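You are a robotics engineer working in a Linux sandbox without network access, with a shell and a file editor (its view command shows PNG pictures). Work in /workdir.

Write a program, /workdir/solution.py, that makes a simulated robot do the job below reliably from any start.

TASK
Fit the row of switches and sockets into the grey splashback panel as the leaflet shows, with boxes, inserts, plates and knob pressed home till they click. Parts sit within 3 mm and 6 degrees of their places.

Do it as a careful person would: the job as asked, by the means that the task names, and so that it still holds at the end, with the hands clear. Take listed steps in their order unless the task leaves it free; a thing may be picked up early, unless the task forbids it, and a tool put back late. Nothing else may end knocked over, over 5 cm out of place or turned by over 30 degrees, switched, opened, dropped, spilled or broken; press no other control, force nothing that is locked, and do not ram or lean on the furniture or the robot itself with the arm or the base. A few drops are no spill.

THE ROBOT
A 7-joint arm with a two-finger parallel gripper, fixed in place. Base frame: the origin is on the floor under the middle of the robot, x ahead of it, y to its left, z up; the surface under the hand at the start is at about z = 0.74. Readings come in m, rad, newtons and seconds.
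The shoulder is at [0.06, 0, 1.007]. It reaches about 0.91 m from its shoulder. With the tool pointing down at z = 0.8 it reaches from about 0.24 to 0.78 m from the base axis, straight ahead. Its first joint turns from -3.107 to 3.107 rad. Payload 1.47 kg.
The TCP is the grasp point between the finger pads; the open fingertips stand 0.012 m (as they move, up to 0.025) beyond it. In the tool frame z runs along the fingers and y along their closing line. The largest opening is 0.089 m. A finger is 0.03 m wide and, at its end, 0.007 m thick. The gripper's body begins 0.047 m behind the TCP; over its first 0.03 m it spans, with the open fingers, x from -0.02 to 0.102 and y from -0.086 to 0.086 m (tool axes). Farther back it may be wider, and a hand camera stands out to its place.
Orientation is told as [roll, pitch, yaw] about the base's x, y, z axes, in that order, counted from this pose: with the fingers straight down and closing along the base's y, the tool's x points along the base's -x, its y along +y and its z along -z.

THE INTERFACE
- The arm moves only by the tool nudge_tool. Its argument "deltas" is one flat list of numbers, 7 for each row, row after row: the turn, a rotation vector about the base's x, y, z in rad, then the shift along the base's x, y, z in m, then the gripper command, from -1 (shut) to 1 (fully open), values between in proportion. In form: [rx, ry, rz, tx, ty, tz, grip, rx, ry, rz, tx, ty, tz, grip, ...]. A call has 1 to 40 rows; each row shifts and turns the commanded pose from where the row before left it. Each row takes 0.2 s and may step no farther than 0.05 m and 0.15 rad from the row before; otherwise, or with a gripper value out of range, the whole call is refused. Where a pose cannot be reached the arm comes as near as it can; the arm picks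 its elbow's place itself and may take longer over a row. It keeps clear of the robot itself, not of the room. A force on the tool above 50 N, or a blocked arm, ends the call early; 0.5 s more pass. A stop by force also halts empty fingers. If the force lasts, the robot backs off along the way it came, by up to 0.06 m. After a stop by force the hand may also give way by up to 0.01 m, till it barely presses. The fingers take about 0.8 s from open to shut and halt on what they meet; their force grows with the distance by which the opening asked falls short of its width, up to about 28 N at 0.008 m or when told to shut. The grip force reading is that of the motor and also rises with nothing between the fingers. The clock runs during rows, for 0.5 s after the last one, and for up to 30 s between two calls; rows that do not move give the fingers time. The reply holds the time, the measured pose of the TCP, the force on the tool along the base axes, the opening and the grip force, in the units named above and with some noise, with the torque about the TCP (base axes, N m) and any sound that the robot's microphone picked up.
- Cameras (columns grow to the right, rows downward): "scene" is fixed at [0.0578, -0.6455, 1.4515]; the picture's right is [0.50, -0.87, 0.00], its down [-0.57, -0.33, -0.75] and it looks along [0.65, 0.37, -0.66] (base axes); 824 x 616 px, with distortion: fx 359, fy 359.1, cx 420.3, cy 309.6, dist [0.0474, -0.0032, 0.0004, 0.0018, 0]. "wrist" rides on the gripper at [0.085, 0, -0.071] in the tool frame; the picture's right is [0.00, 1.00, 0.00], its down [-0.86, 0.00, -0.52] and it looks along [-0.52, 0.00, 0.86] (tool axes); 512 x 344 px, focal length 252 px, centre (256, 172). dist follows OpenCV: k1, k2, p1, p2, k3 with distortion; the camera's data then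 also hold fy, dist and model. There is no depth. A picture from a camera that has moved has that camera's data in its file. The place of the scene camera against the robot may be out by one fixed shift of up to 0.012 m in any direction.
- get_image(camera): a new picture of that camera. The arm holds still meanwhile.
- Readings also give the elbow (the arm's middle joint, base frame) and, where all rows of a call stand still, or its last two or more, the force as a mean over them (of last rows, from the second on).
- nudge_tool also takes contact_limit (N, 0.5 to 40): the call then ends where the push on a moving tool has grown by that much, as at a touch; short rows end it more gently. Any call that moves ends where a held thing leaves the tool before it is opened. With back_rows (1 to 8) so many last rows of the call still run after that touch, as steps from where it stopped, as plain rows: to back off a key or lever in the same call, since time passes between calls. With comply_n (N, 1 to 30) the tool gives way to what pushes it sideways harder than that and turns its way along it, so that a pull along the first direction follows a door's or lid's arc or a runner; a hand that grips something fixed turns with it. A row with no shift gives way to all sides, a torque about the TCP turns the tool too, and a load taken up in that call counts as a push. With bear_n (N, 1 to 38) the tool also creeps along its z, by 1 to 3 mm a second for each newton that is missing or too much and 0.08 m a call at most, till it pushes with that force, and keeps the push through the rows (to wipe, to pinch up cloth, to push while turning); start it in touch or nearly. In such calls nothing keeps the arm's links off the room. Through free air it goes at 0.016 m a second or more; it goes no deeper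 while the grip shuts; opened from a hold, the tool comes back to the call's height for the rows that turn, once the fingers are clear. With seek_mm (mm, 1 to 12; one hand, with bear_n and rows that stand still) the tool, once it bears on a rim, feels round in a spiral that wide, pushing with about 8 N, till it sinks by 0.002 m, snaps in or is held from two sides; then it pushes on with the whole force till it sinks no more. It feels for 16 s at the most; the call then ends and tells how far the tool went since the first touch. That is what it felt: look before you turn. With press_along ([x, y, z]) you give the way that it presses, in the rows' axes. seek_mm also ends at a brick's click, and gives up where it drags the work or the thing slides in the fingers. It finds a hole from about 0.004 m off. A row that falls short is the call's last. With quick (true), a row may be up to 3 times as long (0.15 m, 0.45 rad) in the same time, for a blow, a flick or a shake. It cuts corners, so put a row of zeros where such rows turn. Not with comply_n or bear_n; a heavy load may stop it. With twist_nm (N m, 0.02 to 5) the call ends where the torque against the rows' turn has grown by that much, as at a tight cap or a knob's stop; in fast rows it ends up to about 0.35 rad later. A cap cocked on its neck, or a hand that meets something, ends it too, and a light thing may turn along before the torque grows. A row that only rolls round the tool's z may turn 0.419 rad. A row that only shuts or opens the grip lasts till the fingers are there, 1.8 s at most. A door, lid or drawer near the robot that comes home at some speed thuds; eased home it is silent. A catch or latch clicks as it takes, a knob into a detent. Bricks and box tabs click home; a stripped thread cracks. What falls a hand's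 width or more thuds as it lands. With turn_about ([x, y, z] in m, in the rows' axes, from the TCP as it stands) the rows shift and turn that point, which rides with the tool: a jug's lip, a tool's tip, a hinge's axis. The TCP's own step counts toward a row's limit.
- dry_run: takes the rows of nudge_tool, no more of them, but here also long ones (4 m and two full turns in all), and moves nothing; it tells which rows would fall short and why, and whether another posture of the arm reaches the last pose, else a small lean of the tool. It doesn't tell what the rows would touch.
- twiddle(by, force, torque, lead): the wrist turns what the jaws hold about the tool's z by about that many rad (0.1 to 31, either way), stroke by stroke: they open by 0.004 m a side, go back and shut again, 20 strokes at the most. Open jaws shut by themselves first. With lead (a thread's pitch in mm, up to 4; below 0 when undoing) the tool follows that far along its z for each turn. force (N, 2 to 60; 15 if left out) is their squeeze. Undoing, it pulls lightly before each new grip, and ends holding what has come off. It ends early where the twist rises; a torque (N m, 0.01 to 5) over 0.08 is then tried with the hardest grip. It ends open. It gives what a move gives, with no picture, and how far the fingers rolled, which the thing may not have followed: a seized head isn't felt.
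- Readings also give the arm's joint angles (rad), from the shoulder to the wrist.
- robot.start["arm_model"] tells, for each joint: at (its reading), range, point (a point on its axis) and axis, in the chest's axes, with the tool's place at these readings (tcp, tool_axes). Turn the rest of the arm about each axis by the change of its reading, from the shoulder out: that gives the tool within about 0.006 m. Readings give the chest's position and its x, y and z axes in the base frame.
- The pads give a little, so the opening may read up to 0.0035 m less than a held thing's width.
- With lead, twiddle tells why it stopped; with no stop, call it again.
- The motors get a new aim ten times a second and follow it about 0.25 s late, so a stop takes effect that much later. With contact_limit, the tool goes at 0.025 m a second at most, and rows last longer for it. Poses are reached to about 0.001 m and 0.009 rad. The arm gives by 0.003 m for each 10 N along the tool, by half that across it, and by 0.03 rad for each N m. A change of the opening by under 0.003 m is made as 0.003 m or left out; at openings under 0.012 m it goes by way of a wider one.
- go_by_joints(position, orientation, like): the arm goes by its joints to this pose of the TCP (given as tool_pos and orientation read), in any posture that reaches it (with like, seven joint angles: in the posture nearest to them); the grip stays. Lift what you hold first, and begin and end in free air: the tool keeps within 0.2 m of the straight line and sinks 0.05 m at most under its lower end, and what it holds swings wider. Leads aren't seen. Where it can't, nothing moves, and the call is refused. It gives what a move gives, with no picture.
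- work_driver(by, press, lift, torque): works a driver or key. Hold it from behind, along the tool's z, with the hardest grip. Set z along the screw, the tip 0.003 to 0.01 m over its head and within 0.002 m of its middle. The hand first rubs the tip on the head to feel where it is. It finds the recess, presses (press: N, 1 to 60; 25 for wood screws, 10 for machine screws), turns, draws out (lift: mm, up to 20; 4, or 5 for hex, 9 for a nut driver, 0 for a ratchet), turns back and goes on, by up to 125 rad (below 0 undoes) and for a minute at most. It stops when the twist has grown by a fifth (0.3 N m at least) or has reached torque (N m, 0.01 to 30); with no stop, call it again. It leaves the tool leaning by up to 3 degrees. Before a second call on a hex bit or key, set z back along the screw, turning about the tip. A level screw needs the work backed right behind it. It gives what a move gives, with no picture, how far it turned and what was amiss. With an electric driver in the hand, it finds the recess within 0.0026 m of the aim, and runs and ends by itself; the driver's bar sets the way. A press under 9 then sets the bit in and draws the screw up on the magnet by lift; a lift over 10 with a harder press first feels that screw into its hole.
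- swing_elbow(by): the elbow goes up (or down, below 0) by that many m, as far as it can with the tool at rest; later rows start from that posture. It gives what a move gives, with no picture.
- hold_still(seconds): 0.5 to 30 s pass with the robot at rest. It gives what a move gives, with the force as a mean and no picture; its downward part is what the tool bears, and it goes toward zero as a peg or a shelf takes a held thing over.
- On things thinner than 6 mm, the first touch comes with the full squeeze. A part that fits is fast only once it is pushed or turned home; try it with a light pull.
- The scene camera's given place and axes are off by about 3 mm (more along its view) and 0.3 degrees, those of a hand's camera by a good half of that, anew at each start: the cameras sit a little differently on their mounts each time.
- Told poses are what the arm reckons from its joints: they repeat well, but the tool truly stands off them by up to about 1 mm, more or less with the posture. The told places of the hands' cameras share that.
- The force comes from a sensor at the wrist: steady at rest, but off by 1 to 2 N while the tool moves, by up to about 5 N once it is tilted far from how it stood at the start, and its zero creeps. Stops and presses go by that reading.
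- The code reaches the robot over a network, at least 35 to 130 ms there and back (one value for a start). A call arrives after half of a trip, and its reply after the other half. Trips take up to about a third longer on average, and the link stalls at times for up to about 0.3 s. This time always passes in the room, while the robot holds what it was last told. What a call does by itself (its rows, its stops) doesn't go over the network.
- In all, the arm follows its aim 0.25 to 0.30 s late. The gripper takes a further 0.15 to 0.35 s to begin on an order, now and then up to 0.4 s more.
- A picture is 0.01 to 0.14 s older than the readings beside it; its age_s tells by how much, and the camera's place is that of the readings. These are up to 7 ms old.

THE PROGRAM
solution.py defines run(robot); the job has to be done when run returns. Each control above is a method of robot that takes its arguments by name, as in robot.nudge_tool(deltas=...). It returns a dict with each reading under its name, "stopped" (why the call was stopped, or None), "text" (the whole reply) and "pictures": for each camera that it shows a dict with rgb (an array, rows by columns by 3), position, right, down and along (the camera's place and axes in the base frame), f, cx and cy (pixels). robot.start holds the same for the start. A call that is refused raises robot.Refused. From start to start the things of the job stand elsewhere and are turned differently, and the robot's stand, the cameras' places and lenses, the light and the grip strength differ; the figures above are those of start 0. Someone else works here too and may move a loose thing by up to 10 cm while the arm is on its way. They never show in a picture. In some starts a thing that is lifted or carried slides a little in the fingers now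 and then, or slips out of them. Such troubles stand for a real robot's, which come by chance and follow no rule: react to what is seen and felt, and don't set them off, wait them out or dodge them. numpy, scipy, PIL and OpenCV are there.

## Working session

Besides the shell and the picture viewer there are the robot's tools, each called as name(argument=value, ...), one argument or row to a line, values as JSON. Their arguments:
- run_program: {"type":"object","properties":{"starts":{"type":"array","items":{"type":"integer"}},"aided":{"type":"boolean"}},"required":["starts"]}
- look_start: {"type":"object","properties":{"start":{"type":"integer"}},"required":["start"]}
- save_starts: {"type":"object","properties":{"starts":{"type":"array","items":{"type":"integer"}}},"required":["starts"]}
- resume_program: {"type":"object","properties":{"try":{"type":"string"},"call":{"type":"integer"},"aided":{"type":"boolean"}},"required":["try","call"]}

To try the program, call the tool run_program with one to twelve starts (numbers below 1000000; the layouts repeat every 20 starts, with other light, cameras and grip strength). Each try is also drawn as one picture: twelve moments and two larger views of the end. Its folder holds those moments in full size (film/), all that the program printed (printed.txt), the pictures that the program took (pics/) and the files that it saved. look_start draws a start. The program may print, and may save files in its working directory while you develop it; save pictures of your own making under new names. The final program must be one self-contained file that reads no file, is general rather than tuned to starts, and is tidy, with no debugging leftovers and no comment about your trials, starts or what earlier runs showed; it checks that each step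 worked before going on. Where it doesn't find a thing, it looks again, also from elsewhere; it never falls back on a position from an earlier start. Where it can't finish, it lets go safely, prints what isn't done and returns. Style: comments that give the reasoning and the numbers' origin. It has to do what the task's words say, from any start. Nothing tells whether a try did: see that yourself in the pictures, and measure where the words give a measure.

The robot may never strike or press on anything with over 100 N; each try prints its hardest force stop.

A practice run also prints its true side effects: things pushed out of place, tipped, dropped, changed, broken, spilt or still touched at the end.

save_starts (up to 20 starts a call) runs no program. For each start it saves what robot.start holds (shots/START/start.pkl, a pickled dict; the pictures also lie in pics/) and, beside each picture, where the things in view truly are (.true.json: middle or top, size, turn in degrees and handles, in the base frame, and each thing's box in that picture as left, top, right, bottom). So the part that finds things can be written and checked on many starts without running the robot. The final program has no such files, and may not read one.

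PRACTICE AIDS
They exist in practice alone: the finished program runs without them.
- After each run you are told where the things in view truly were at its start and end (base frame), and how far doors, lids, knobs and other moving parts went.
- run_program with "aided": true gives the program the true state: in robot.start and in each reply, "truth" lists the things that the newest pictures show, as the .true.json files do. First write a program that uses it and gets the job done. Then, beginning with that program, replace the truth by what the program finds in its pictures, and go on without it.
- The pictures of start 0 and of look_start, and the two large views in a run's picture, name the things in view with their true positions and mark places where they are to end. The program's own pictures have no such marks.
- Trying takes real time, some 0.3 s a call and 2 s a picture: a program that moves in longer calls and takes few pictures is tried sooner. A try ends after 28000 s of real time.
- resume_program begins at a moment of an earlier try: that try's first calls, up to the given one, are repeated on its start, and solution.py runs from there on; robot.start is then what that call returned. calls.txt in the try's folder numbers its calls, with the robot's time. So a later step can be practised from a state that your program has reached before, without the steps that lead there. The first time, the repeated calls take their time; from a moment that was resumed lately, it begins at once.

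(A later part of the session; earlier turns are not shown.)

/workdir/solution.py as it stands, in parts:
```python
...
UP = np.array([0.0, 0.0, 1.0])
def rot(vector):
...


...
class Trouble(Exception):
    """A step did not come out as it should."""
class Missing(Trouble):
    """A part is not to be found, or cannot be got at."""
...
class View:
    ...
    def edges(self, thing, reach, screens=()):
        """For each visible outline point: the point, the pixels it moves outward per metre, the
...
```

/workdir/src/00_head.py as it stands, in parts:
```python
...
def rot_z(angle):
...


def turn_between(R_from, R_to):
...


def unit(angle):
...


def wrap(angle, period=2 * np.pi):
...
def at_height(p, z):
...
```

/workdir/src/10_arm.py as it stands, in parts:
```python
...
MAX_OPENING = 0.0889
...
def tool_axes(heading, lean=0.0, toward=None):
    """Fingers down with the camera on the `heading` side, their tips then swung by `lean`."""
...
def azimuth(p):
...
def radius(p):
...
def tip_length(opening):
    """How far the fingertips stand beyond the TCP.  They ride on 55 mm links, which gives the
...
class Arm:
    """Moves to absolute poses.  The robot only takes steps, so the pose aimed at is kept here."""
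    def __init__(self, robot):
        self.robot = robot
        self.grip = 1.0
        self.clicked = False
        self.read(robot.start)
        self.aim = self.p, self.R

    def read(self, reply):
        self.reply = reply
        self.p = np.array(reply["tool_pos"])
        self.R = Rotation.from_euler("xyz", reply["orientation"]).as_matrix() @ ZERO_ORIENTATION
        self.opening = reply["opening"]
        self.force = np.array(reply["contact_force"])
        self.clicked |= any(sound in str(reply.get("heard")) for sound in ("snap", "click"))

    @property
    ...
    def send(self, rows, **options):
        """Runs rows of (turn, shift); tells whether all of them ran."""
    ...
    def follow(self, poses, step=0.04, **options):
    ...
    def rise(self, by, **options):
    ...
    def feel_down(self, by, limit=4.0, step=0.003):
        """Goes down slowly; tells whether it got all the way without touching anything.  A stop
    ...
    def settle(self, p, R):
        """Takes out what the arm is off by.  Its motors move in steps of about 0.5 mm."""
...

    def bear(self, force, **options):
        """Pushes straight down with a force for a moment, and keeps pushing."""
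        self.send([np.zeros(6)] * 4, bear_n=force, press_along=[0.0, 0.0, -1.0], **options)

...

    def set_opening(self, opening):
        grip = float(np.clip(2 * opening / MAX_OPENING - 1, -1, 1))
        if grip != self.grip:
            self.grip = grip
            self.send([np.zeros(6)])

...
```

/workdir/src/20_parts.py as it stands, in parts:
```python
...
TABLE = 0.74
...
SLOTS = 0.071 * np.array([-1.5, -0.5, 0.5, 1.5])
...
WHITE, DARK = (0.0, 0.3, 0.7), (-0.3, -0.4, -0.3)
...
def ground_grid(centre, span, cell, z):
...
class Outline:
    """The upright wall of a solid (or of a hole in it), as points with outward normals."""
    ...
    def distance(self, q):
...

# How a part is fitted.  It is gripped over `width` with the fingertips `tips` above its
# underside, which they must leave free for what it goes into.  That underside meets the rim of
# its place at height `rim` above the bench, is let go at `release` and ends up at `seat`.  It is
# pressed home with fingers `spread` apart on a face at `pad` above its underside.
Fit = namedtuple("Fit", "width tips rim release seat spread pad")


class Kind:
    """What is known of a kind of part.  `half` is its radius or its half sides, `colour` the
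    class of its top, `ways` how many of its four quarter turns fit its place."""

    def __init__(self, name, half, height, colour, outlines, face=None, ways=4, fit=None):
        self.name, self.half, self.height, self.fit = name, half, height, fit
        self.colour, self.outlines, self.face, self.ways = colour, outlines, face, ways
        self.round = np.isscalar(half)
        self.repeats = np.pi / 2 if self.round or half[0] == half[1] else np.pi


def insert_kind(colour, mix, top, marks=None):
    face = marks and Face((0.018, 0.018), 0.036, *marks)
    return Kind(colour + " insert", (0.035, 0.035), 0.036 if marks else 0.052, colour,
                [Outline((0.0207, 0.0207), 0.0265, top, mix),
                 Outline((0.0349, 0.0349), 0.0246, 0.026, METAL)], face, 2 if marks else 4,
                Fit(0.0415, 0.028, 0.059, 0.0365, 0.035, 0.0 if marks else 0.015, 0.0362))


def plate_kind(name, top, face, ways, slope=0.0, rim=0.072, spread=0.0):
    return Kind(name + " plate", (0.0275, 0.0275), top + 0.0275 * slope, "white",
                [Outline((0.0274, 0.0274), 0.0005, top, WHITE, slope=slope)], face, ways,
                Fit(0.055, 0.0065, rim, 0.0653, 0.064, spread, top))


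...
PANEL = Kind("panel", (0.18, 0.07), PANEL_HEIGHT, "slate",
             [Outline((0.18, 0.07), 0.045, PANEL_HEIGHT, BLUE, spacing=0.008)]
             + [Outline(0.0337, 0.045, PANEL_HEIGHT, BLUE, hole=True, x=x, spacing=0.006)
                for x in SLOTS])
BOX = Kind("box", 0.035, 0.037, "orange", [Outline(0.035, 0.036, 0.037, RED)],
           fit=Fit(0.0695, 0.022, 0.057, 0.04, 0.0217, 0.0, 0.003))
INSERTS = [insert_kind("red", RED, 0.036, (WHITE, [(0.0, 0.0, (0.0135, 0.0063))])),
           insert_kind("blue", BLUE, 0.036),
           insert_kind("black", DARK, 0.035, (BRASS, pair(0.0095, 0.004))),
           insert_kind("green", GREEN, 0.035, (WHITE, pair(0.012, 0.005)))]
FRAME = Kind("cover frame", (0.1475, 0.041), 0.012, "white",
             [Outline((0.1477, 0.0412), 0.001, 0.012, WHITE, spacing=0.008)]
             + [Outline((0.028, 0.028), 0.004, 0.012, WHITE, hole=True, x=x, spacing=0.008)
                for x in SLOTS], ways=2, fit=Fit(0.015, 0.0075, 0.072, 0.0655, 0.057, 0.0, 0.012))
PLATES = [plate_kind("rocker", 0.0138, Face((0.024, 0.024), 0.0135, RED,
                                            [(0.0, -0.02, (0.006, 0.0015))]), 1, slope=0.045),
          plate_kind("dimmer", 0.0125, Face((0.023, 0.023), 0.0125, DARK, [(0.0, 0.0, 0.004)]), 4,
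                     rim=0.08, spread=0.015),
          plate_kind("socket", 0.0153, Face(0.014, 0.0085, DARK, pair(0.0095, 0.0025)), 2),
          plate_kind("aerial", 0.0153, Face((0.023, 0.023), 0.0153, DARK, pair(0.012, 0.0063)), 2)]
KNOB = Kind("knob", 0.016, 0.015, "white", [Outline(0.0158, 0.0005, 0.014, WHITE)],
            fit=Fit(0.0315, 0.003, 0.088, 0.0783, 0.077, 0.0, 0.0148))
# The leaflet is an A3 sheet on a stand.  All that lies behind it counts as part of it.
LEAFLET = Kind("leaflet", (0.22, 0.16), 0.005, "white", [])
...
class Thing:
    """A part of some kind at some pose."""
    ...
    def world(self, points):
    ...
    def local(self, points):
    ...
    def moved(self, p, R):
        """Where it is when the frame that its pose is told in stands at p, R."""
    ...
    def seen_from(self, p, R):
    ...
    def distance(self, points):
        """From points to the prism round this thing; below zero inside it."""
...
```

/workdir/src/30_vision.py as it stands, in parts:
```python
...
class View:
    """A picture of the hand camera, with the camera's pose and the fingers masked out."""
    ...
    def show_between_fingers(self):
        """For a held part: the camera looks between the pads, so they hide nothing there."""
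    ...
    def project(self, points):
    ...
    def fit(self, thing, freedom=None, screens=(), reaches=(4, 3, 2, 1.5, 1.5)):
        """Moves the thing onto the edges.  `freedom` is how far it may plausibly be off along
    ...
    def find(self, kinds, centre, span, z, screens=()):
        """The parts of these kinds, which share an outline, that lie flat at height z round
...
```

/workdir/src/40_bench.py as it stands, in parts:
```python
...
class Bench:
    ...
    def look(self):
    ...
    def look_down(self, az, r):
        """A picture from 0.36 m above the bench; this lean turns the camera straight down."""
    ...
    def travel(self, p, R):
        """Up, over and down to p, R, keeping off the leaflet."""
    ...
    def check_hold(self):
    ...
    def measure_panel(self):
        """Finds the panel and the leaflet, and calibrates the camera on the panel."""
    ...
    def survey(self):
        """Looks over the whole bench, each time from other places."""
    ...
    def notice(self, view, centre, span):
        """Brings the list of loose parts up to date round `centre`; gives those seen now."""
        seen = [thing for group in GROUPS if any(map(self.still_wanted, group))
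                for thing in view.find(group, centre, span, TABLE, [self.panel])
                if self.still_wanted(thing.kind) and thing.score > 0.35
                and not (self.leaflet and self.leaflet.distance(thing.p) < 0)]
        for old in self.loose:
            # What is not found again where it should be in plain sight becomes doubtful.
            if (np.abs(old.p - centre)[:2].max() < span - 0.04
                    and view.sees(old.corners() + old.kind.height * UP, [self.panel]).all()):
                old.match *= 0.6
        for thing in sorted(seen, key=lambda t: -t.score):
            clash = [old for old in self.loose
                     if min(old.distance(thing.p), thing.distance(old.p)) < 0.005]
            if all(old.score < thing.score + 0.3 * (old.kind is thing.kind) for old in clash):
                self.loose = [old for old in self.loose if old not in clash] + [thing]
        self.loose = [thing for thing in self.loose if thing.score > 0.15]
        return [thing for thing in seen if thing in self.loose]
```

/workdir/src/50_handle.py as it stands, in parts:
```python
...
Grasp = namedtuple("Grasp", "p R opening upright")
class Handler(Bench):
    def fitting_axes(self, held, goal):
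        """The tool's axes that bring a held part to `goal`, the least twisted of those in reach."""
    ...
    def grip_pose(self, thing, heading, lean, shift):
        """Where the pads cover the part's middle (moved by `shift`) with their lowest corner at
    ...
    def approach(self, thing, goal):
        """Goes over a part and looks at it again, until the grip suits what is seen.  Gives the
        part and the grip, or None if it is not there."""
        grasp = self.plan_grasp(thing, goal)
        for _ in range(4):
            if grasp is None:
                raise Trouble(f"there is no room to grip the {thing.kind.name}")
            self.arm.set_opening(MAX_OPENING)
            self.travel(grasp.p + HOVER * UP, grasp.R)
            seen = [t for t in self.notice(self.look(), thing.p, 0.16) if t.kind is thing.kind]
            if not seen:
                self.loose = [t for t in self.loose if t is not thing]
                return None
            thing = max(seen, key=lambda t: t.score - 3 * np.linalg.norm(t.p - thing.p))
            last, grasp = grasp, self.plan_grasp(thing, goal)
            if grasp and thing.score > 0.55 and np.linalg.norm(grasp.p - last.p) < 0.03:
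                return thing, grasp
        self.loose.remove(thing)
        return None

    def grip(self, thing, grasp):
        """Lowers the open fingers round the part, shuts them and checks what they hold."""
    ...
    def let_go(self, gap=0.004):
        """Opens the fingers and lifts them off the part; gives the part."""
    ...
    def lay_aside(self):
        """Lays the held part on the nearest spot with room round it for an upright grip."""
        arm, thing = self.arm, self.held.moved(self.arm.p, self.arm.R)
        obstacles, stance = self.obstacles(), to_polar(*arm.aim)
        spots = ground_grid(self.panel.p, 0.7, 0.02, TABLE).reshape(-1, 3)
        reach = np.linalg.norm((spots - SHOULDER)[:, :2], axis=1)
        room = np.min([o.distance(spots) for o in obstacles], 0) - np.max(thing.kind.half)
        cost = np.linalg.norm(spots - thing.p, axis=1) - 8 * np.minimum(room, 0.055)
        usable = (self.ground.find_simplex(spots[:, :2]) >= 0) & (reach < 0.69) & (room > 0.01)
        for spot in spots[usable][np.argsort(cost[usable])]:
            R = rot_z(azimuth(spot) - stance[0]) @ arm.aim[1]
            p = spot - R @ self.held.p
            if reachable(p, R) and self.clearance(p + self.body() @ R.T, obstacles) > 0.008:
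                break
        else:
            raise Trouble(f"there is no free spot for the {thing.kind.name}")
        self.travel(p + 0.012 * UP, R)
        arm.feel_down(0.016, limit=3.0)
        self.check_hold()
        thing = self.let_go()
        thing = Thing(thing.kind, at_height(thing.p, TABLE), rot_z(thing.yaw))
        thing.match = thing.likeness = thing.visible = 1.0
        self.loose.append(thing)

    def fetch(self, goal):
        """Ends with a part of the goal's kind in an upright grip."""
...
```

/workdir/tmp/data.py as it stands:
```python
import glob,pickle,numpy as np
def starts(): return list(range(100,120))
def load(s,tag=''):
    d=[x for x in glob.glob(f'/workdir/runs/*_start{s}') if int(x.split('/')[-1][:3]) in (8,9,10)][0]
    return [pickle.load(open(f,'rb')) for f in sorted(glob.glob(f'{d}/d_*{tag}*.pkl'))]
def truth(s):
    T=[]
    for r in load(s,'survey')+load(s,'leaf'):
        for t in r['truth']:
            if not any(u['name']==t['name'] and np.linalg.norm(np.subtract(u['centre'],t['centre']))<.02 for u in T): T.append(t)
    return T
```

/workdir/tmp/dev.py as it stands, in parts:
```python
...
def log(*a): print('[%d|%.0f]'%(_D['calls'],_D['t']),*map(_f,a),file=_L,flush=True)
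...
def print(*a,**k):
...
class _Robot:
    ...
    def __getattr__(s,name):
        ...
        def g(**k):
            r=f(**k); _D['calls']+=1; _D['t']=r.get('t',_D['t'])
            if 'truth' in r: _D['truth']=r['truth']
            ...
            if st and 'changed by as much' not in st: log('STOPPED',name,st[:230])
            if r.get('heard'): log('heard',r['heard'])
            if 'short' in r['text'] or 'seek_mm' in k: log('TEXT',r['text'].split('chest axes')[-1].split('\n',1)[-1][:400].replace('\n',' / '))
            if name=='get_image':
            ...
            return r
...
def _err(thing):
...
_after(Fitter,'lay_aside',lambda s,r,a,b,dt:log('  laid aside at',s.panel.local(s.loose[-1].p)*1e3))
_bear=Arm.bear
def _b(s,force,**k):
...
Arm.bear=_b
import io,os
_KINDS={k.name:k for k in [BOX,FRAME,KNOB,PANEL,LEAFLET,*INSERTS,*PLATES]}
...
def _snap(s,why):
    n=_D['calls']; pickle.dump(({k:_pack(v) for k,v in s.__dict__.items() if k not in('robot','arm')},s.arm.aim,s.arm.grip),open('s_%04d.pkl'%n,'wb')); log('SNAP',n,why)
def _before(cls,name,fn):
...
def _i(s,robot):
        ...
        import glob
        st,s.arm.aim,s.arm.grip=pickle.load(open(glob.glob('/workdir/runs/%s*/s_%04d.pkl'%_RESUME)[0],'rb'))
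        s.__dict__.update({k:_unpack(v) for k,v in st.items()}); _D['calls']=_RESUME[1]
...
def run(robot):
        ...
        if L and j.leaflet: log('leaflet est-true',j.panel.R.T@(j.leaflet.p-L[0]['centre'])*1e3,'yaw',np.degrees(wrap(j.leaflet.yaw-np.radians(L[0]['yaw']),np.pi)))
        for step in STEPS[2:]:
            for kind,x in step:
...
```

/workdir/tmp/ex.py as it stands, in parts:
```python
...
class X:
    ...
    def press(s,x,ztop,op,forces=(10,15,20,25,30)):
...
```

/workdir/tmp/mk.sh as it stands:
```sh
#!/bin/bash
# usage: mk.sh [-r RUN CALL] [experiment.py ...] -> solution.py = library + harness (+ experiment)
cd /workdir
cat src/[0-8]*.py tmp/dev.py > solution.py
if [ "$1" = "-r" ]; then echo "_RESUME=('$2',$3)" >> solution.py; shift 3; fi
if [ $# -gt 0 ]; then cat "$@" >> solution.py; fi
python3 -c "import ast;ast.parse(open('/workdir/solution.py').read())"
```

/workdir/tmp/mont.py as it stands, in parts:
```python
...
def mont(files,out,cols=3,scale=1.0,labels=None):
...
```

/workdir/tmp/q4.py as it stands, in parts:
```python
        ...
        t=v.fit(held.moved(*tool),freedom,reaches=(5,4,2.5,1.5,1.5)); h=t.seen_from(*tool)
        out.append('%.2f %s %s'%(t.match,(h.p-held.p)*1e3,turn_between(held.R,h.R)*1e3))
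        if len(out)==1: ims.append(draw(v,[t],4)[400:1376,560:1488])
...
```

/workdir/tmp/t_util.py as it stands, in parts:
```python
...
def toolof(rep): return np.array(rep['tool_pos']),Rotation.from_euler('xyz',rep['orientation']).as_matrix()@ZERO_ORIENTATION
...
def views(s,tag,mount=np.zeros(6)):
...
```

View /workdir/tmp/a.png

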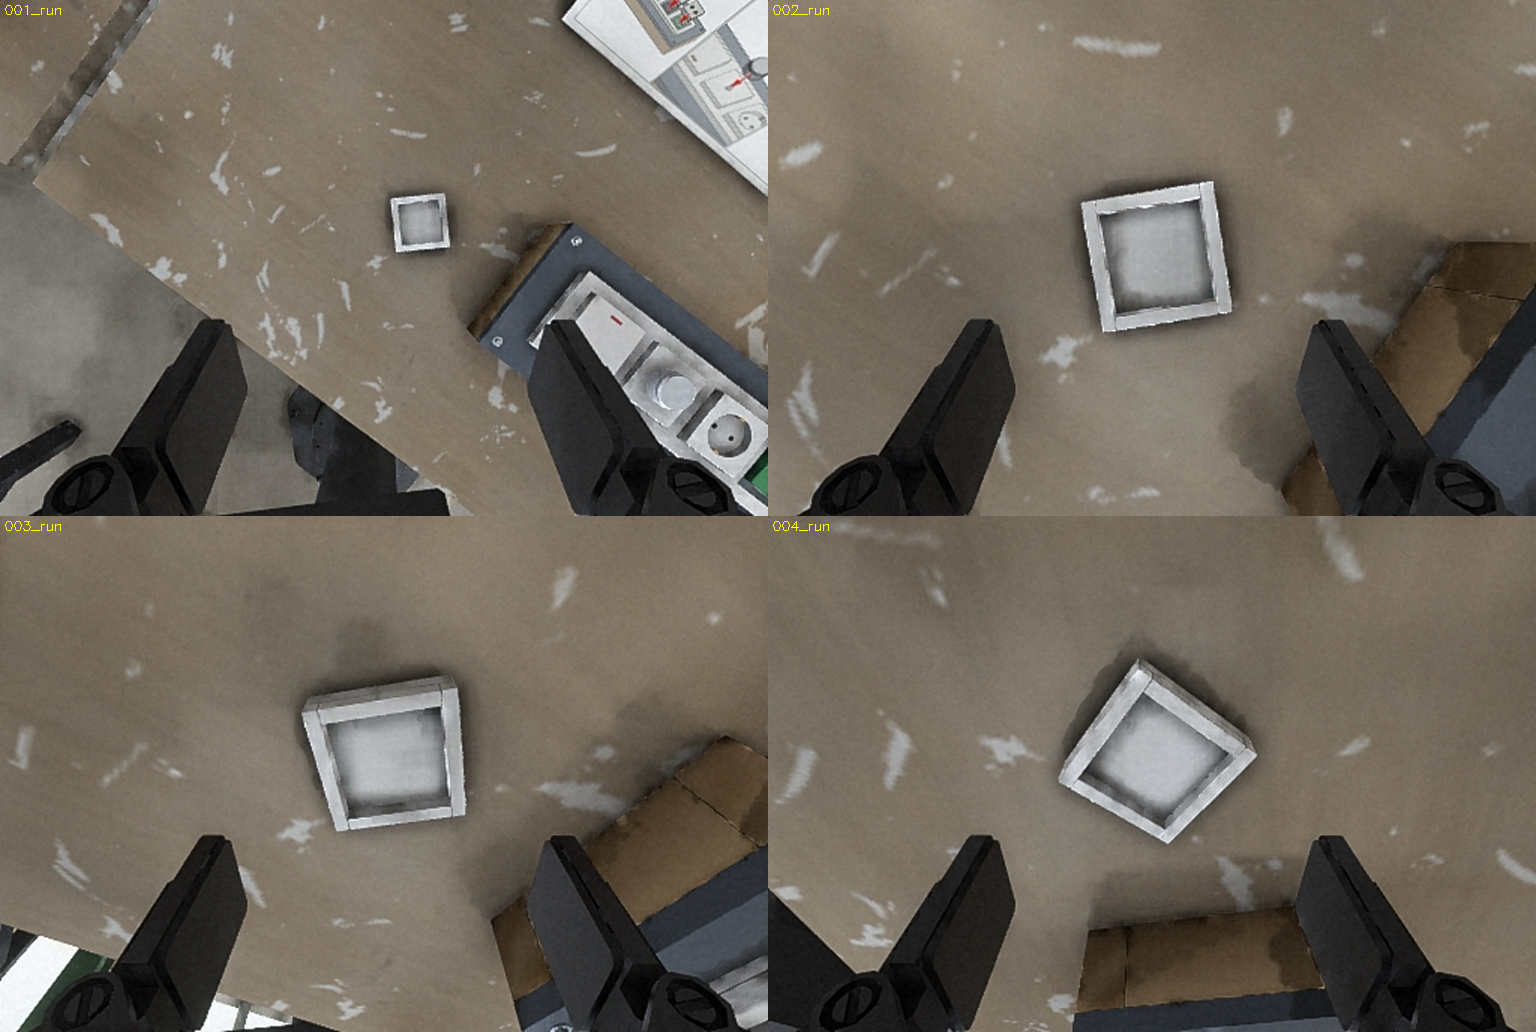

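```bash
cd /workdir/tmp && cat > q6.py <<'E'
from t_util import *
import pickle
ims=[]
for f in sorted(glob.glob('/workdir/runs/017*/d_050*')+glob.glob('/workdir/runs/021_start116/d_*measure_held*')[:0]+sorted(glob.glob('/workdir/runs/021_start116/d_*measure_held*'))[-1:]):
    r=pickle.load(open(f,'rb')); tool=toolof(r['reply'])
    v=View(r['pic'],tool,r['reply']['opening'],r['gains'],r['mount']); v.show_between_fingers()
    t=Thing(KNOB,*r['held'][1:]).moved(*tool)
    S=10; im=cv2.resize(np.clip(r['pic']['rgb'][:,:,::-1]*1.5,0,255).astype(np.uint8),None,fx=S,fy=S,interpolation=cv2.INTER_CUBIC)
    a=np.linspace(0,6.28,60)
    for rad,z,c in ((0.016,0.0,(0,255,0)),(0.016,0.012,(0,0,255)),(0.015,0.015,(255,0,0))):
        for p in v.project(t.world(np.c_[rad*np.cos(a),rad*np.sin(a),z+0*a])): cv2.circle(im,tuple(np.round((p+.5)*S-.5).astype(int)),2,c,-1)
    ims.append(im[1800:2750,2150:2970])
mont(ims,'a.png',2,0.8)
E
python3 q6.py
```

```text
(no output)
```

View /workdir/tmp/a.png

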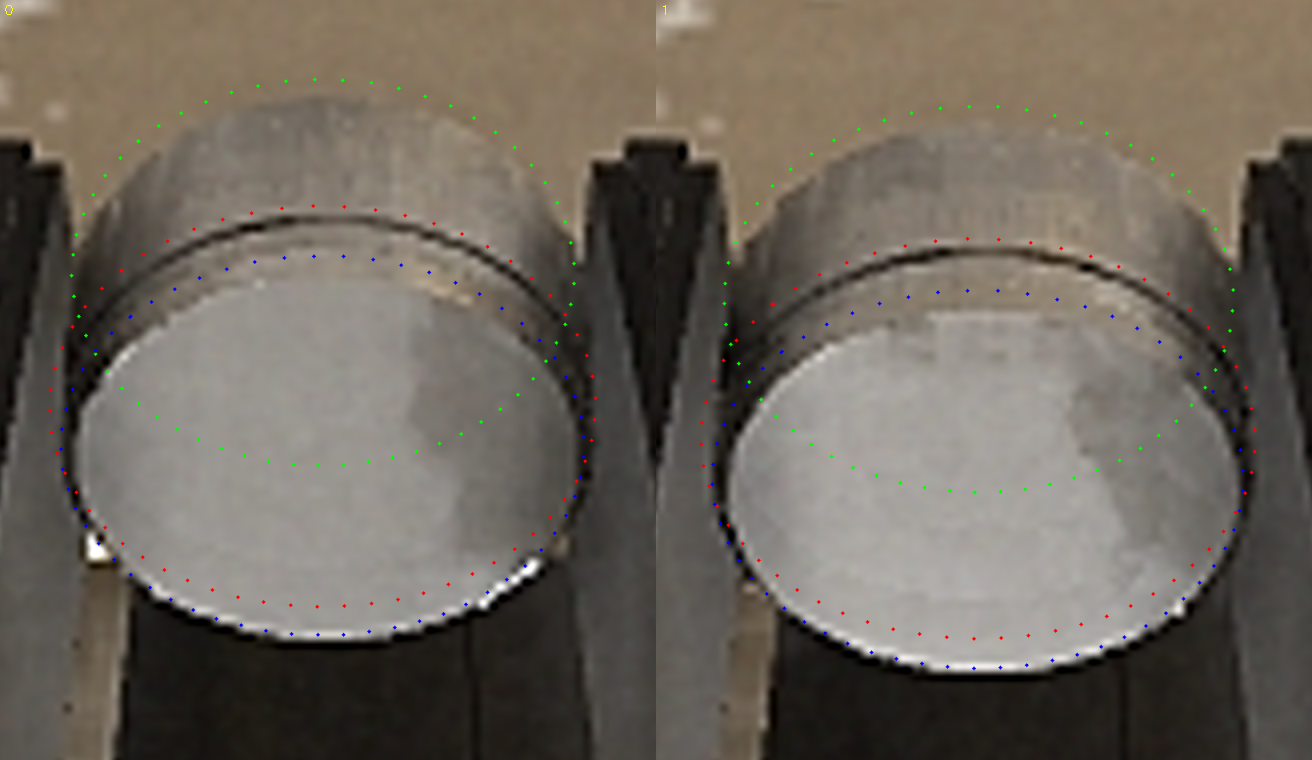

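```bash
cd /workdir/tmp && cat > q7.py <<'E'
from t_util import *
import pickle
cal=pickle.load(open('cal.pkl','rb'))
V={s:views(s,'survey',cal[s][0])+views(s,'hover_dimmer_knob',cal[s][0]) for s in data.starts()}
for outl in ([Outline(0.0158,0.0005,0.014,WHITE)],[Outline(0.0145,0.0145,0.015,WHITE)],[Outline(0.0148,0.0145,0.015,WHITE)]):
    KNOB.outlines=outl; TP=[];FP=[];HV=[];miss=[]
    for s in data.starts():
        P=Thing(PANEL,*cal[s][1:]); T=data.truth(s); k=[t for t in T if 'knob' in t['name']][0]; n=len(TP)
        L=[t for t in T if t['name']=='leaflet'][0]; ly=wrap(np.radians(L['yaw'])-P.yaw,np.pi)+P.yaw; LF=Thing(Kind('l',(0.23,0.4),0.0,'',[]),at_height(L['centre'],TABLE)+(0.4-0.105)*unit(ly+np.pi/2),rot_z(ly))
        for i,v in enumerate(V[s]):
            for t in v.find([KNOB],v.at if i<5 else np.array(k['centre']),0.4 if i<5 else .16,TABLE,[P]):
                if LF.distance(t.p)<0: continue
                e=np.linalg.norm((k['centre']-t.p)[:2])
                if e<0.008: (TP if i<5 else HV).append((t.score,e*1e3))
                elif t.score>0.35: FP.append(round(float(t.score),2))
        if len(TP)==n: miss.append(s)
    TP=np.array(TP);HV=np.array(HV)
    print(len(TP),np.percentile(TP[:,0],[0,10,50]),np.percentile(TP[:,1],[50,90,100]),'hover',HV.T,'FP',len(FP),sorted(FP)[::-1][:12],miss)
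    for f in glob.glob('/workdir/runs/017*/d_050*')+sorted(glob.glob('/workdir/runs/021_start116/d_*measure_held*'))[-1:]:
        r=pickle.load(open(f,'rb')); tool=toolof(r['reply'])
        v=View(r['pic'],tool,r['reply']['opening'],r['gains'],r['mount']); v.show_between_fingers(); held=Thing(KNOB,*r['held'][1:])
        for fr in ([0.0015,0.0003,0.0003,0.005,0.005,0.005],[0.002,0.0004,0.0015,0.01,0.04,0.01]):
            t=v.fit(held.moved(*tool),np.r_[np.abs(held.R.T)@fr[:3],np.abs(held.R.T)@fr[3:]],reaches=(5,4,2.5,1.5,1.5)); h=t.seen_from(*tool)
            print('   %.2f %s %s'%(t.match,(h.p-held.p)*1e3,turn_between(held.R,h.R)*1e3))
E
python3 q7.py
```

```text
46 [0.56 0.62 0.88] [1.22 2.45 5.9 ] hover [[0.91 0.6  0.97 1.   0.97 0.94 0.88 1.   0.97 0.94 0.81]
 [0.22 1.79 1.06 0.93 0.26 0.49 0.04 2.29 1.41 0.77 1.28]] FP 294 [0.66, 0.63, 0.62, 0.62, 0.62, 0.62, 0.62, 0.61, 0.59, 0.59, 0.58, 0.57] []
   0.50 [-0.57  0.41 -0.15] [ 0.44 -5.15  0.01]
   0.62 [-1.26  0.41  0.42] [ -2.02 -44.46   0.05]
   0.69 [-0.38  0.03 -0.12] [-1.8  -5.31  0.01]
   0.66 [-1.48  0.34  0.69] [ -2.9  -47.56   0.39]
46 [0.53 0.59 0.78] [1.24 2.1  4.91] hover [[0.78 0.7  0.69 0.72 0.41 0.66 0.41 0.66 0.62 0.84]
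 [0.82 1.02 0.83 0.42 1.37 0.71 1.39 1.13 1.66 0.94]] FP 383 [0.62, 0.62, 0.62, 0.59, 0.59, 0.59, 0.59, 0.59, 0.59, 0.57, 0.57, 0.57] []
   0.91 [-1.28  0.29  0.14] [0.18 4.32 0.  ]
   0.91 [-1.37  0.27  0.25] [1.2  6.16 0.07]
   0.94 [-1.18  0.33  0.13] [-1.06  5.23  0.  ]
   0.94 [-1.15  0.36  0.14] [-3.37  8.68  0.  ]
46 [0.59 0.67 0.88] [1.24 1.95 4.54] hover [[0.94 0.7  0.62 0.94 0.69 0.78 0.53 0.56 0.69 0.84 0.91]
 [0.8  1.22 1.2  0.44 1.1  0.9  0.95 4.13 1.26 1.09 0.85]] FP 388 [0.66, 0.62, 0.62, 0.62, 0.61, 0.61, 0.61, 0.6, 0.59, 0.59, 0.59, 0.59] []
   0.66 [-1.14  0.6   0.17] [ 2.83  8.75 -0.01]
   0.91 [-2.67  0.34  1.56] [-2.3  12.83  0.05]
   0.81 [-1.34  0.49  0.43] [ 2.61 13.42 -0.02]
   0.94 [-2.69  0.35  1.6 ] [-2.92 11.76  0.03]
```

```bash
cd /workdir && python3 - <<'E'
s=open('src/20_parts.py').read()
a=s.index('# How a part is fitted.'); b=s.index('class Kind')
s=s[:a]+'''# How a part is fitted.  It is gripped over `width` with the fingertips `tips` above its
# underside, which they must leave free for what it goes into.  That underside may land on the rim
# of its place at height `rim` above the bench, is past that at `caught`, is let go at `release`
# and ends up at `seat`.  It is pressed home, fingers `spread` apart, on a face `pad` above it.
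Fit = namedtuple("Fit", "width tips rim caught release seat spread pad")


'''+s[b:]
s=s.replace("Fit(0.0415, 0.028, 0.059, 0.0365,","Fit(0.0415, 0.028, 0.059, 0.053, 0.0365,")
s=s.replace("Fit(0.055, 0.0065, rim, 0.0653,","Fit(0.055, 0.0065, rim, 0.0697, 0.0653,").replace("rim=0.072","rim=0.0713")
s=s.replace("Fit(0.0695, 0.022, 0.057, 0.04,","Fit(0.0695, 0.022, 0.057, 0.052, 0.041,")
s=s.replace("ways=2, fit=Fit(0.015, 0.0075, 0.072, 0.0655,","ways=2,\n             fit=Fit(0.015, 0.0075, 0.072, 0.068, 0.0655,")
s=s.replace("Fit(0.0315, 0.003, 0.088, 0.0783, 0.077, 0.0, 0.0148))\n","""Fit(0.0315, 0.003, 0.087, 0.084, 0.0783, 0.077, 0.0, 0.0148))
# From close by the knob's wall mirrors the bench, and only its top disc has clear edges.
CLOSE_UP = {KNOB: Kind("knob", 0.016, 0.015, "white", [Outline(0.0145, 0.0145, 0.015, WHITE)])}
""")
open('src/20_parts.py','w').write(s)

s=open('src/10_arm.py').read()
s=s.replace("        self.clicked = False\n","        self.clicks = 0                 # catches heard to take, less those heard to let go\n")
s=s.replace('''        self.clicked |= any(sound in str(reply.get("heard")) for sound in ("snap", "click"))
''','''        heard = str(reply.get("heard"))
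        self.clicks += heard.count("snap") + heard.count("click") - heard.count("pop")
''')
a=s.index('    def bear(self'); b=s.index('    def set_opening')
s=s[:a]+'''    def press(self, forces, done):
        """Pushes down with one force after the other until done(); gives the tips' height then.
        The arm gives 0.3 mm for each newton, and a quarter of that outward: so the push slants
        inward, and its aim is taken back at the end."""
        along = -UP - 0.23 * unit(azimuth(self.p))
        for force in forces:
            self.send([np.zeros(6)] * 4, bear_n=force, press_along=[float(x) for x in along])
            log('    bear', force, self.tip_height, self.force)
            if done():
                break
        height = self.tip_height
        self.send([np.r_[0, 0, 0, -0.0003 * max(self.force[2], 0.0) * along] / 2] * 2)
        self.aim = self.p, self.R
        return height

'''+s[b:]
open('src/10_arm.py','w').write(s)

s=open('src/40_bench.py').read()
s=s.replace("view.find(group, centre, span, TABLE, [self.panel])","view.find(group, centre, span, self.panel.p[2], [self.panel])")
open('src/40_bench.py','w').write(s)

s=open('src/50_handle.py').read()
s=s.replace("ground_grid(self.panel.p, 0.7, 0.02, TABLE)","ground_grid(self.panel.p, 0.7, 0.02, self.panel.p[2])").replace("at_height(thing.p, TABLE), rot_z","at_height(thing.p, spot[2]), rot_z")
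s=s.replace("        self.loose.remove(thing)\n        # The pads","        self.loose = [t for t in self.loose if t is not thing]\n        # The pads")
open('src/50_handle.py','w').write(s)

s=open('tmp/dev.py').read()
a=s.index('_bear=Arm.bear'); b=s.index('import io,os')
s=s[:a]+s[b:]
s=s.replace("s.arm.aim,s.arm.grip),open","s.arm.aim,s.arm.grip,s.arm.clicks),open").replace("st,s.arm.aim,s.arm.grip=pickle.load(open(glob.glob('/workdir/runs/%s*/s_%04d.pkl'%_RESUME)[0],'rb'))","st,s.arm.aim,s.arm.grip,*c=pickle.load(open(glob.glob('/workdir/runs/%s*/s_%04d.pkl'%_RESUME)[0],'rb')); s.arm.clicks=c[0] if c else sum(f[1]!='cover frame' for f in st['fitted'])")
s=s.replace("if r.get('heard'): log('heard',r['heard'])","if r.get('heard') and r['heard']!='snap': log('heard',r['heard'])")
s=s.replace("if 'short' in r['text'] or 'seek_mm' in k:","if 'short' in r['text'] and not st:")
open('tmp/dev.py','w').write(s)
E
cat > src/60_fit.py <<'E'
# ---------------------------------------------------------------------------------------------
# Fitting.
# ---------------------------------------------------------------------------------------------
# The leaflet's steps in order, with each part's place in the row from left to right.
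STEPS = [*[(BOX, x) for x in SLOTS], *zip(INSERTS, SLOTS), (FRAME, 0.0), *zip(PLATES, SLOTS),
         (KNOB, SLOTS[1])]


class Fitter(Handler):
    def measure_held(self, goal):
        """Looks at the part in the fingers, in front of the row so that it stands out."""
        arm, kind = self.arm, self.held.kind
        held = Thing(CLOSE_UP.get(kind, kind), self.held.p, self.held.R)
        R = self.fitting_axes(held, goal)
        self.travel(goal.world([0.0, -0.09, 0.1 - kind.fit.seat]) - R @ held.p, R)
        view = self.look()
        view.show_between_fingers()

        def fitted(guess, shifts, turns, reaches):
            freedom = np.r_[np.abs(held.R.T) @ shifts, np.abs(held.R.T) @ turns]
            return view.fit(guess.moved(arm.p, arm.R), freedom, reaches=reaches)

        # Mostly it sits as it was gripped; else it has slid along the pads or turned between them.
        best = fitted(held, [0.0015, 0.0003, 0.0003], [0.005] * 3, (5, 4, 2.5, 1.5, 1.5))
        enough, pivot = best.match + 0.15, tip_length(arm.opening) * UP
        for slid, pitch in product((0.0, 0.004), (0.0, 0.12, -0.12)):
            if best.match > 0.72:
                break
            guess = Thing(held.kind, held.p + slid * UP - pivot, held.R).moved(pivot, rot([0, pitch, 0]))
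            thing = fitted(guess, [0.002, 0.0004, 0.0015], [0.01, 0.04, 0.01], (9, 6, 4, 2.5, 1.5, 1.5))
            if thing.match > max(best.match, enough):
                best = thing
        log('  match', best.match, enough - 0.15)
        if best.match > 0.45:
            self.held = Thing(kind, best.p, best.R).seen_from(arm.p, arm.R)
        return best.match > 0.45

    def lower_in(self, goal):
        """Lowers the held part into its place; tells whether it went in.  The clearances are
        about 0.5 mm, and a push sideways would tip the part or unseat the one below.  So where
        it lands on the rim it is lifted and tried, lightly, at the next spot of a spiral."""
        arm, fit = self.arm, goal.kind.fit
        R = self.fitting_axes(self.held, goal)
        seated = goal.p - R @ self.held.p
        above = seated + (fit.rim + 0.002 - fit.seat) * UP

        def level():
            return arm.p[2] - seated[2] + fit.seat

        self.travel(above, R)
        arm.settle(above, R)
        for n in range(1, 15):
            arm.feel_down(level() - fit.caught + 0.002, step=0.001)
            self.check_hold()
            log('   try', n, (goal.local(self.held.moved(arm.p, arm.R).p) + fit.seat * UP) * 1e3, turn_between(R, arm.R)[2] * 1e3)
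            if level() < fit.caught:
                if not arm.reply["stopped"]:
                    arm.feel_down(level() - fit.release, limit=5.0, step=0.002)
                    self.check_hold()
                return True
            arm.follow([(at_height(arm.p, above[2]), arm.R),
                        (above + 0.00045 * np.sqrt(n) * unit(2.4 * n), R)])
        arm.rise(0.01)
        return False

    def press_home(self, goal):
        """Presses on the part's middle, harder step by step, until it has clicked and so has
        anything under it that came loose.  Gives how high it then stands above its seat."""
        arm, fit = self.arm, goal.kind.fit
        wanted = sum(thing.kind is not FRAME for thing in {*self.fitted, goal})
        pad = goal.world([0.0, 0.0, fit.pad])
        clear = goal.p[2] + goal.kind.height + 0.012
        arm.rise(max(clear - arm.tip_height, 0.0))
        arm.set_opening(fit.spread)
        arm.follow([(at_height(pad, arm.p[2]), arm.aim[1]),
                    (pad + (0.012 + tip_length(fit.spread)) * UP, arm.aim[1])], step=0.01)
        arm.feel_down(0.017)
        proud = arm.tip_height - pad[2]
        log('  touch', proud * 1e3)
        # A box that sits askew would be pushed right through its hole.
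        if -0.003 < proud < (0.003 if goal.kind is BOX else 0.008):
            proud = arm.press((22.0, 30.0, 38.0), lambda: arm.clicks >= wanted) - pad[2]
        log('  proud', proud * 1e3, arm.clicks, wanted)
        arm.rise(clear - arm.tip_height)
        return proud, arm.clicks >= wanted

    def frame_is_down(self, goal):
        """The frame has no catch: it drops over the inserts' metal plates, or else rests 4 mm
        higher on them.  Feels both ends."""
        arm, highest = self.arm, 0.0
        arm.set_opening(0.0)
        for x in (-0.141, 0.141):
            pad = goal.world([x, 0.0, FRAME.height])
            self.travel(pad + (0.016 + tip_length(0.0)) * UP, tool_axes(goal.yaw + np.pi / 2))
            arm.feel_down(0.02)
            highest = max(highest, arm.tip_height - pad[2])
            log('frame end', (arm.tip_height - pad[2]) * 1e3)
        arm.rise(0.015)
        return highest < 0.0014

    def take_back(self, goal, proud):
        """Lifts a part that has not gone home off its place, to start afresh with it."""
        thing = Thing(goal.kind, goal.p + proud * UP, goal.R)
        heading = np.arctan2(self.arm.R[1, 0], self.arm.R[0, 0])
        p, R = self.grip_pose(thing, heading, 0.0, 0.0)
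        self.grip(thing, Grasp(p, R, goal.kind.fit.width + 0.009, True))
        self.arm.rise(0.02, step=0.004)
        self.lay_aside()

    def fit_part(self, goal):
        self.fetch(goal)
        for _ in range(2):
            self.measure_held(goal)
            if self.lower_in(goal):
                break
        else:
            raise Trouble(f"the {goal.kind.name} does not go in")
        self.let_go()
        if goal.kind is FRAME:
            if not self.frame_is_down(goal):
                raise Missing("the frame is high")
        else:
            proud, clicked = self.press_home(goal)
            if not (abs(proud) < 0.002 and clicked or abs(proud) < 0.0006):
                self.take_back(goal, proud)
                raise Trouble(f"the {goal.kind.name} did not click home")
        self.fitted.append(goal)

    def do_job(self):
        """Gives the names of the parts that could not be fitted."""
        if self.panel is None:
            self.measure_panel()
            self.survey()
        for kind, x in STEPS[len(self.fitted):]:
            goal = Thing(kind, self.panel.world([x, 0.0, kind.fit.seat]), self.panel.R)
            for _ in range(6):
                try:
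                    if self.held:
                        self.lay_aside()
                    self.fit_part(goal)
                    break
                except Missing as trouble:
                    print(trouble)
                    return
                except Dropped as drop:
                    print(drop)
                    self.arm.rise(0.03)
                    self.arm.set_opening(MAX_OPENING)
                    view = self.look_down(azimuth(drop.thing.p), radius(drop.thing.p))
                    self.notice(view, drop.thing.p, 0.2)
                    log('DROP at', self.panel.local(drop.thing.p) * 1e3, _err(drop.thing))
                except Trouble as trouble:
                    print(trouble)
            else:
                return


def run(robot):
    fitter = Fitter(robot)
    try:
        fitter.do_job()
    except Trouble as trouble:
        print(trouble)
    fitter.arm.set_opening(MAX_OPENING)
    fitter.look_down(azimuth(fitter.panel.p), radius(fitter.panel.p))
E
sed -i 's/for step in STEPS\[2:\]:/for step in [STEPS[8:]]:/' tmp/dev.py; tmp/mk.sh -r 021_start116 276; tail -2 solution.py
```

```text
    log('RESULT','fitted',len(j.fitted),'bad',bad,'real %.0fs'%(time.time()-t0))
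_RESUME=('021_start116',276)
```

resume_program(
  try="021_start116",
  call=276,
  aided=true,
)

```text
start 116: the program ran to its end; ended at 702 s after 140 calls; force stops 0; side effects: none; picture: runs/023_start116/film.png
truly, at the start (base frame, m): cover frame middle [0.454, 0.04, 0.746], turned -90.0 degrees; flush box middle [0.425, 0.292, 0.758], turned 142.0 degrees; flush box middle [0.426, 0.444, 0.758], turned 173.0 degrees; flush box middle [0.7, -0.085, 0.758], turned -21.0 degrees; flush box middle [0.523, 0.43, 0.758], turned 12.0 degrees; red light switch insert middle [0.556, -0.262, 0.758], turned 91.0 degrees; blue dimmer insert middle [0.414, -0.235, 0.766], turned 75.0 degrees; black socket insert middle [0.531, -0.385, 0.758], turned -94.0 degrees; green aerial insert middle [0.429, -0.351, 0.758], turned 14.0 degrees; rocker plate middle [0.642, -0.447, 0.748], turned 28.0 degrees; dimmer plate middle [0.593, 0.287, 0.746], turned 170.0 degrees; socket plate middle [0.661, -0.327, 0.748], turned -14.0 degrees; aerial plate middle [0.705, 0.28, 0.748], turned 169.0 degrees; dimmer knob middle [0.548, -0.482, 0.747], turned 139.0 degrees
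truly, at the end (base frame, m): cover frame middle [0.568, -0.02, 0.803], turned -90.0 degrees; blue dimmer insert middle [0.568, 0.016, 0.801], turned 90.0 degrees; black socket insert middle [0.568, -0.055, 0.793], turned -90.0 degrees; green aerial insert middle [0.568, -0.127, 0.793], turned 90.0 degrees; rocker plate middle [0.568, 0.087, 0.812], turned -90.0 degrees; dimmer plate middle [0.568, 0.016, 0.81], turned -180.0 degrees; socket plate middle [0.568, -0.055, 0.812], turned 90.0 degrees; aerial plate middle [0.568, -0.127, 0.812], turned 90.0 degrees; dimmer knob middle [0.568, 0.015, 0.824], turned -176.0 degrees; leaflet middle [0.899, -0.029, 0.873], turned -95.0 degrees
```

```bash
cd /workdir && tmp/L "" "try|bear|touch|proud|TROUBLE|PRINT|final|RESULT|heard|STOP|Error|File|match"
```

```text
[296|511]   match 0.7500 0.7500
[301|518]    try 1 [-0.2  0.6 69.4] 2.6885
[308|527]   touch 1.7021
[309|529]     bear 22.0000 0.8180 [-5.9 -1.8 21.5]
[310|530]   proud 0.0015 9 9
[320|549]   match 0.9038 0.9038
[326|558]    try 1 [-0.2  0.  68.6] 1.3527
[333|567]   touch 1.1835
[334|568]     bear 22.0000 0.8167 [-6.4 -0.4 22.9]
[335|570]   proud -0.0227 10 10
[345|589]   match 1.0000 1.0000
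[351|597]    try 1 [-0.1 -0.2 69. ] -4.9871
[357|605]   touch 1.6049
[358|607]     bear 22.0000 0.8204 [-5.7 -0.3 22.4]
[359|608]     bear 30.0000 0.8196 [-10.1   0.3  33.1]
[360|609]   proud 0.1003 11 11
[370|630]   match 1.0000 1.0000
[376|638]    try 1 [ 0.4 -0.5 69.7] -2.1390
[378|641]    try 2 [-0.2  0.  68.8] -2.1842
[384|650]   touch 1.4031
[385|652]     bear 22.0000 0.8203 [-4.9 -0.2 23. ]
[386|653]     bear 30.0000 0.8196 [-8.7  1.3 33.4]
[387|654]   proud 0.1000 12 12
[397|677]   match 0.9062 0.9062
[403|685]    try 1 [ 0.4 -0.4 81.3] -0.5088
[410|694]   touch 1.3065
[411|696]     bear 22.0000 0.8319 [-3.5 -1.1 21.8]
[412|697]   proud -0.0997 13 13
[416|702] final cover frame true-est [-0.5  0.2 -0.2] yaw -0.0 tilt 0 [0.797, 0.809]
[416|702] final rocker plate true-est [-1.   0.3  0.2] yaw -0.0 tilt 0 [0.804, 0.819]
[416|702] final dimmer plate true-est [-1.   0.2 -0.5] yaw -0.0 tilt 0 [0.804, 0.816]
[416|702] final socket plate true-est [-1.   0.2  0.1] yaw -0.0 tilt 0 [0.804, 0.819]
[416|702] final aerial plate true-est [0.  0.2 0.1] yaw -0.0 tilt 0 [0.804, 0.819]
[416|702] final knob true-est [ 0.   0.2 -0.7] yaw 0.0 tilt 0 [0.817, 0.832]
[416|702] RESULT fitted 14 bad [] real 219s
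```

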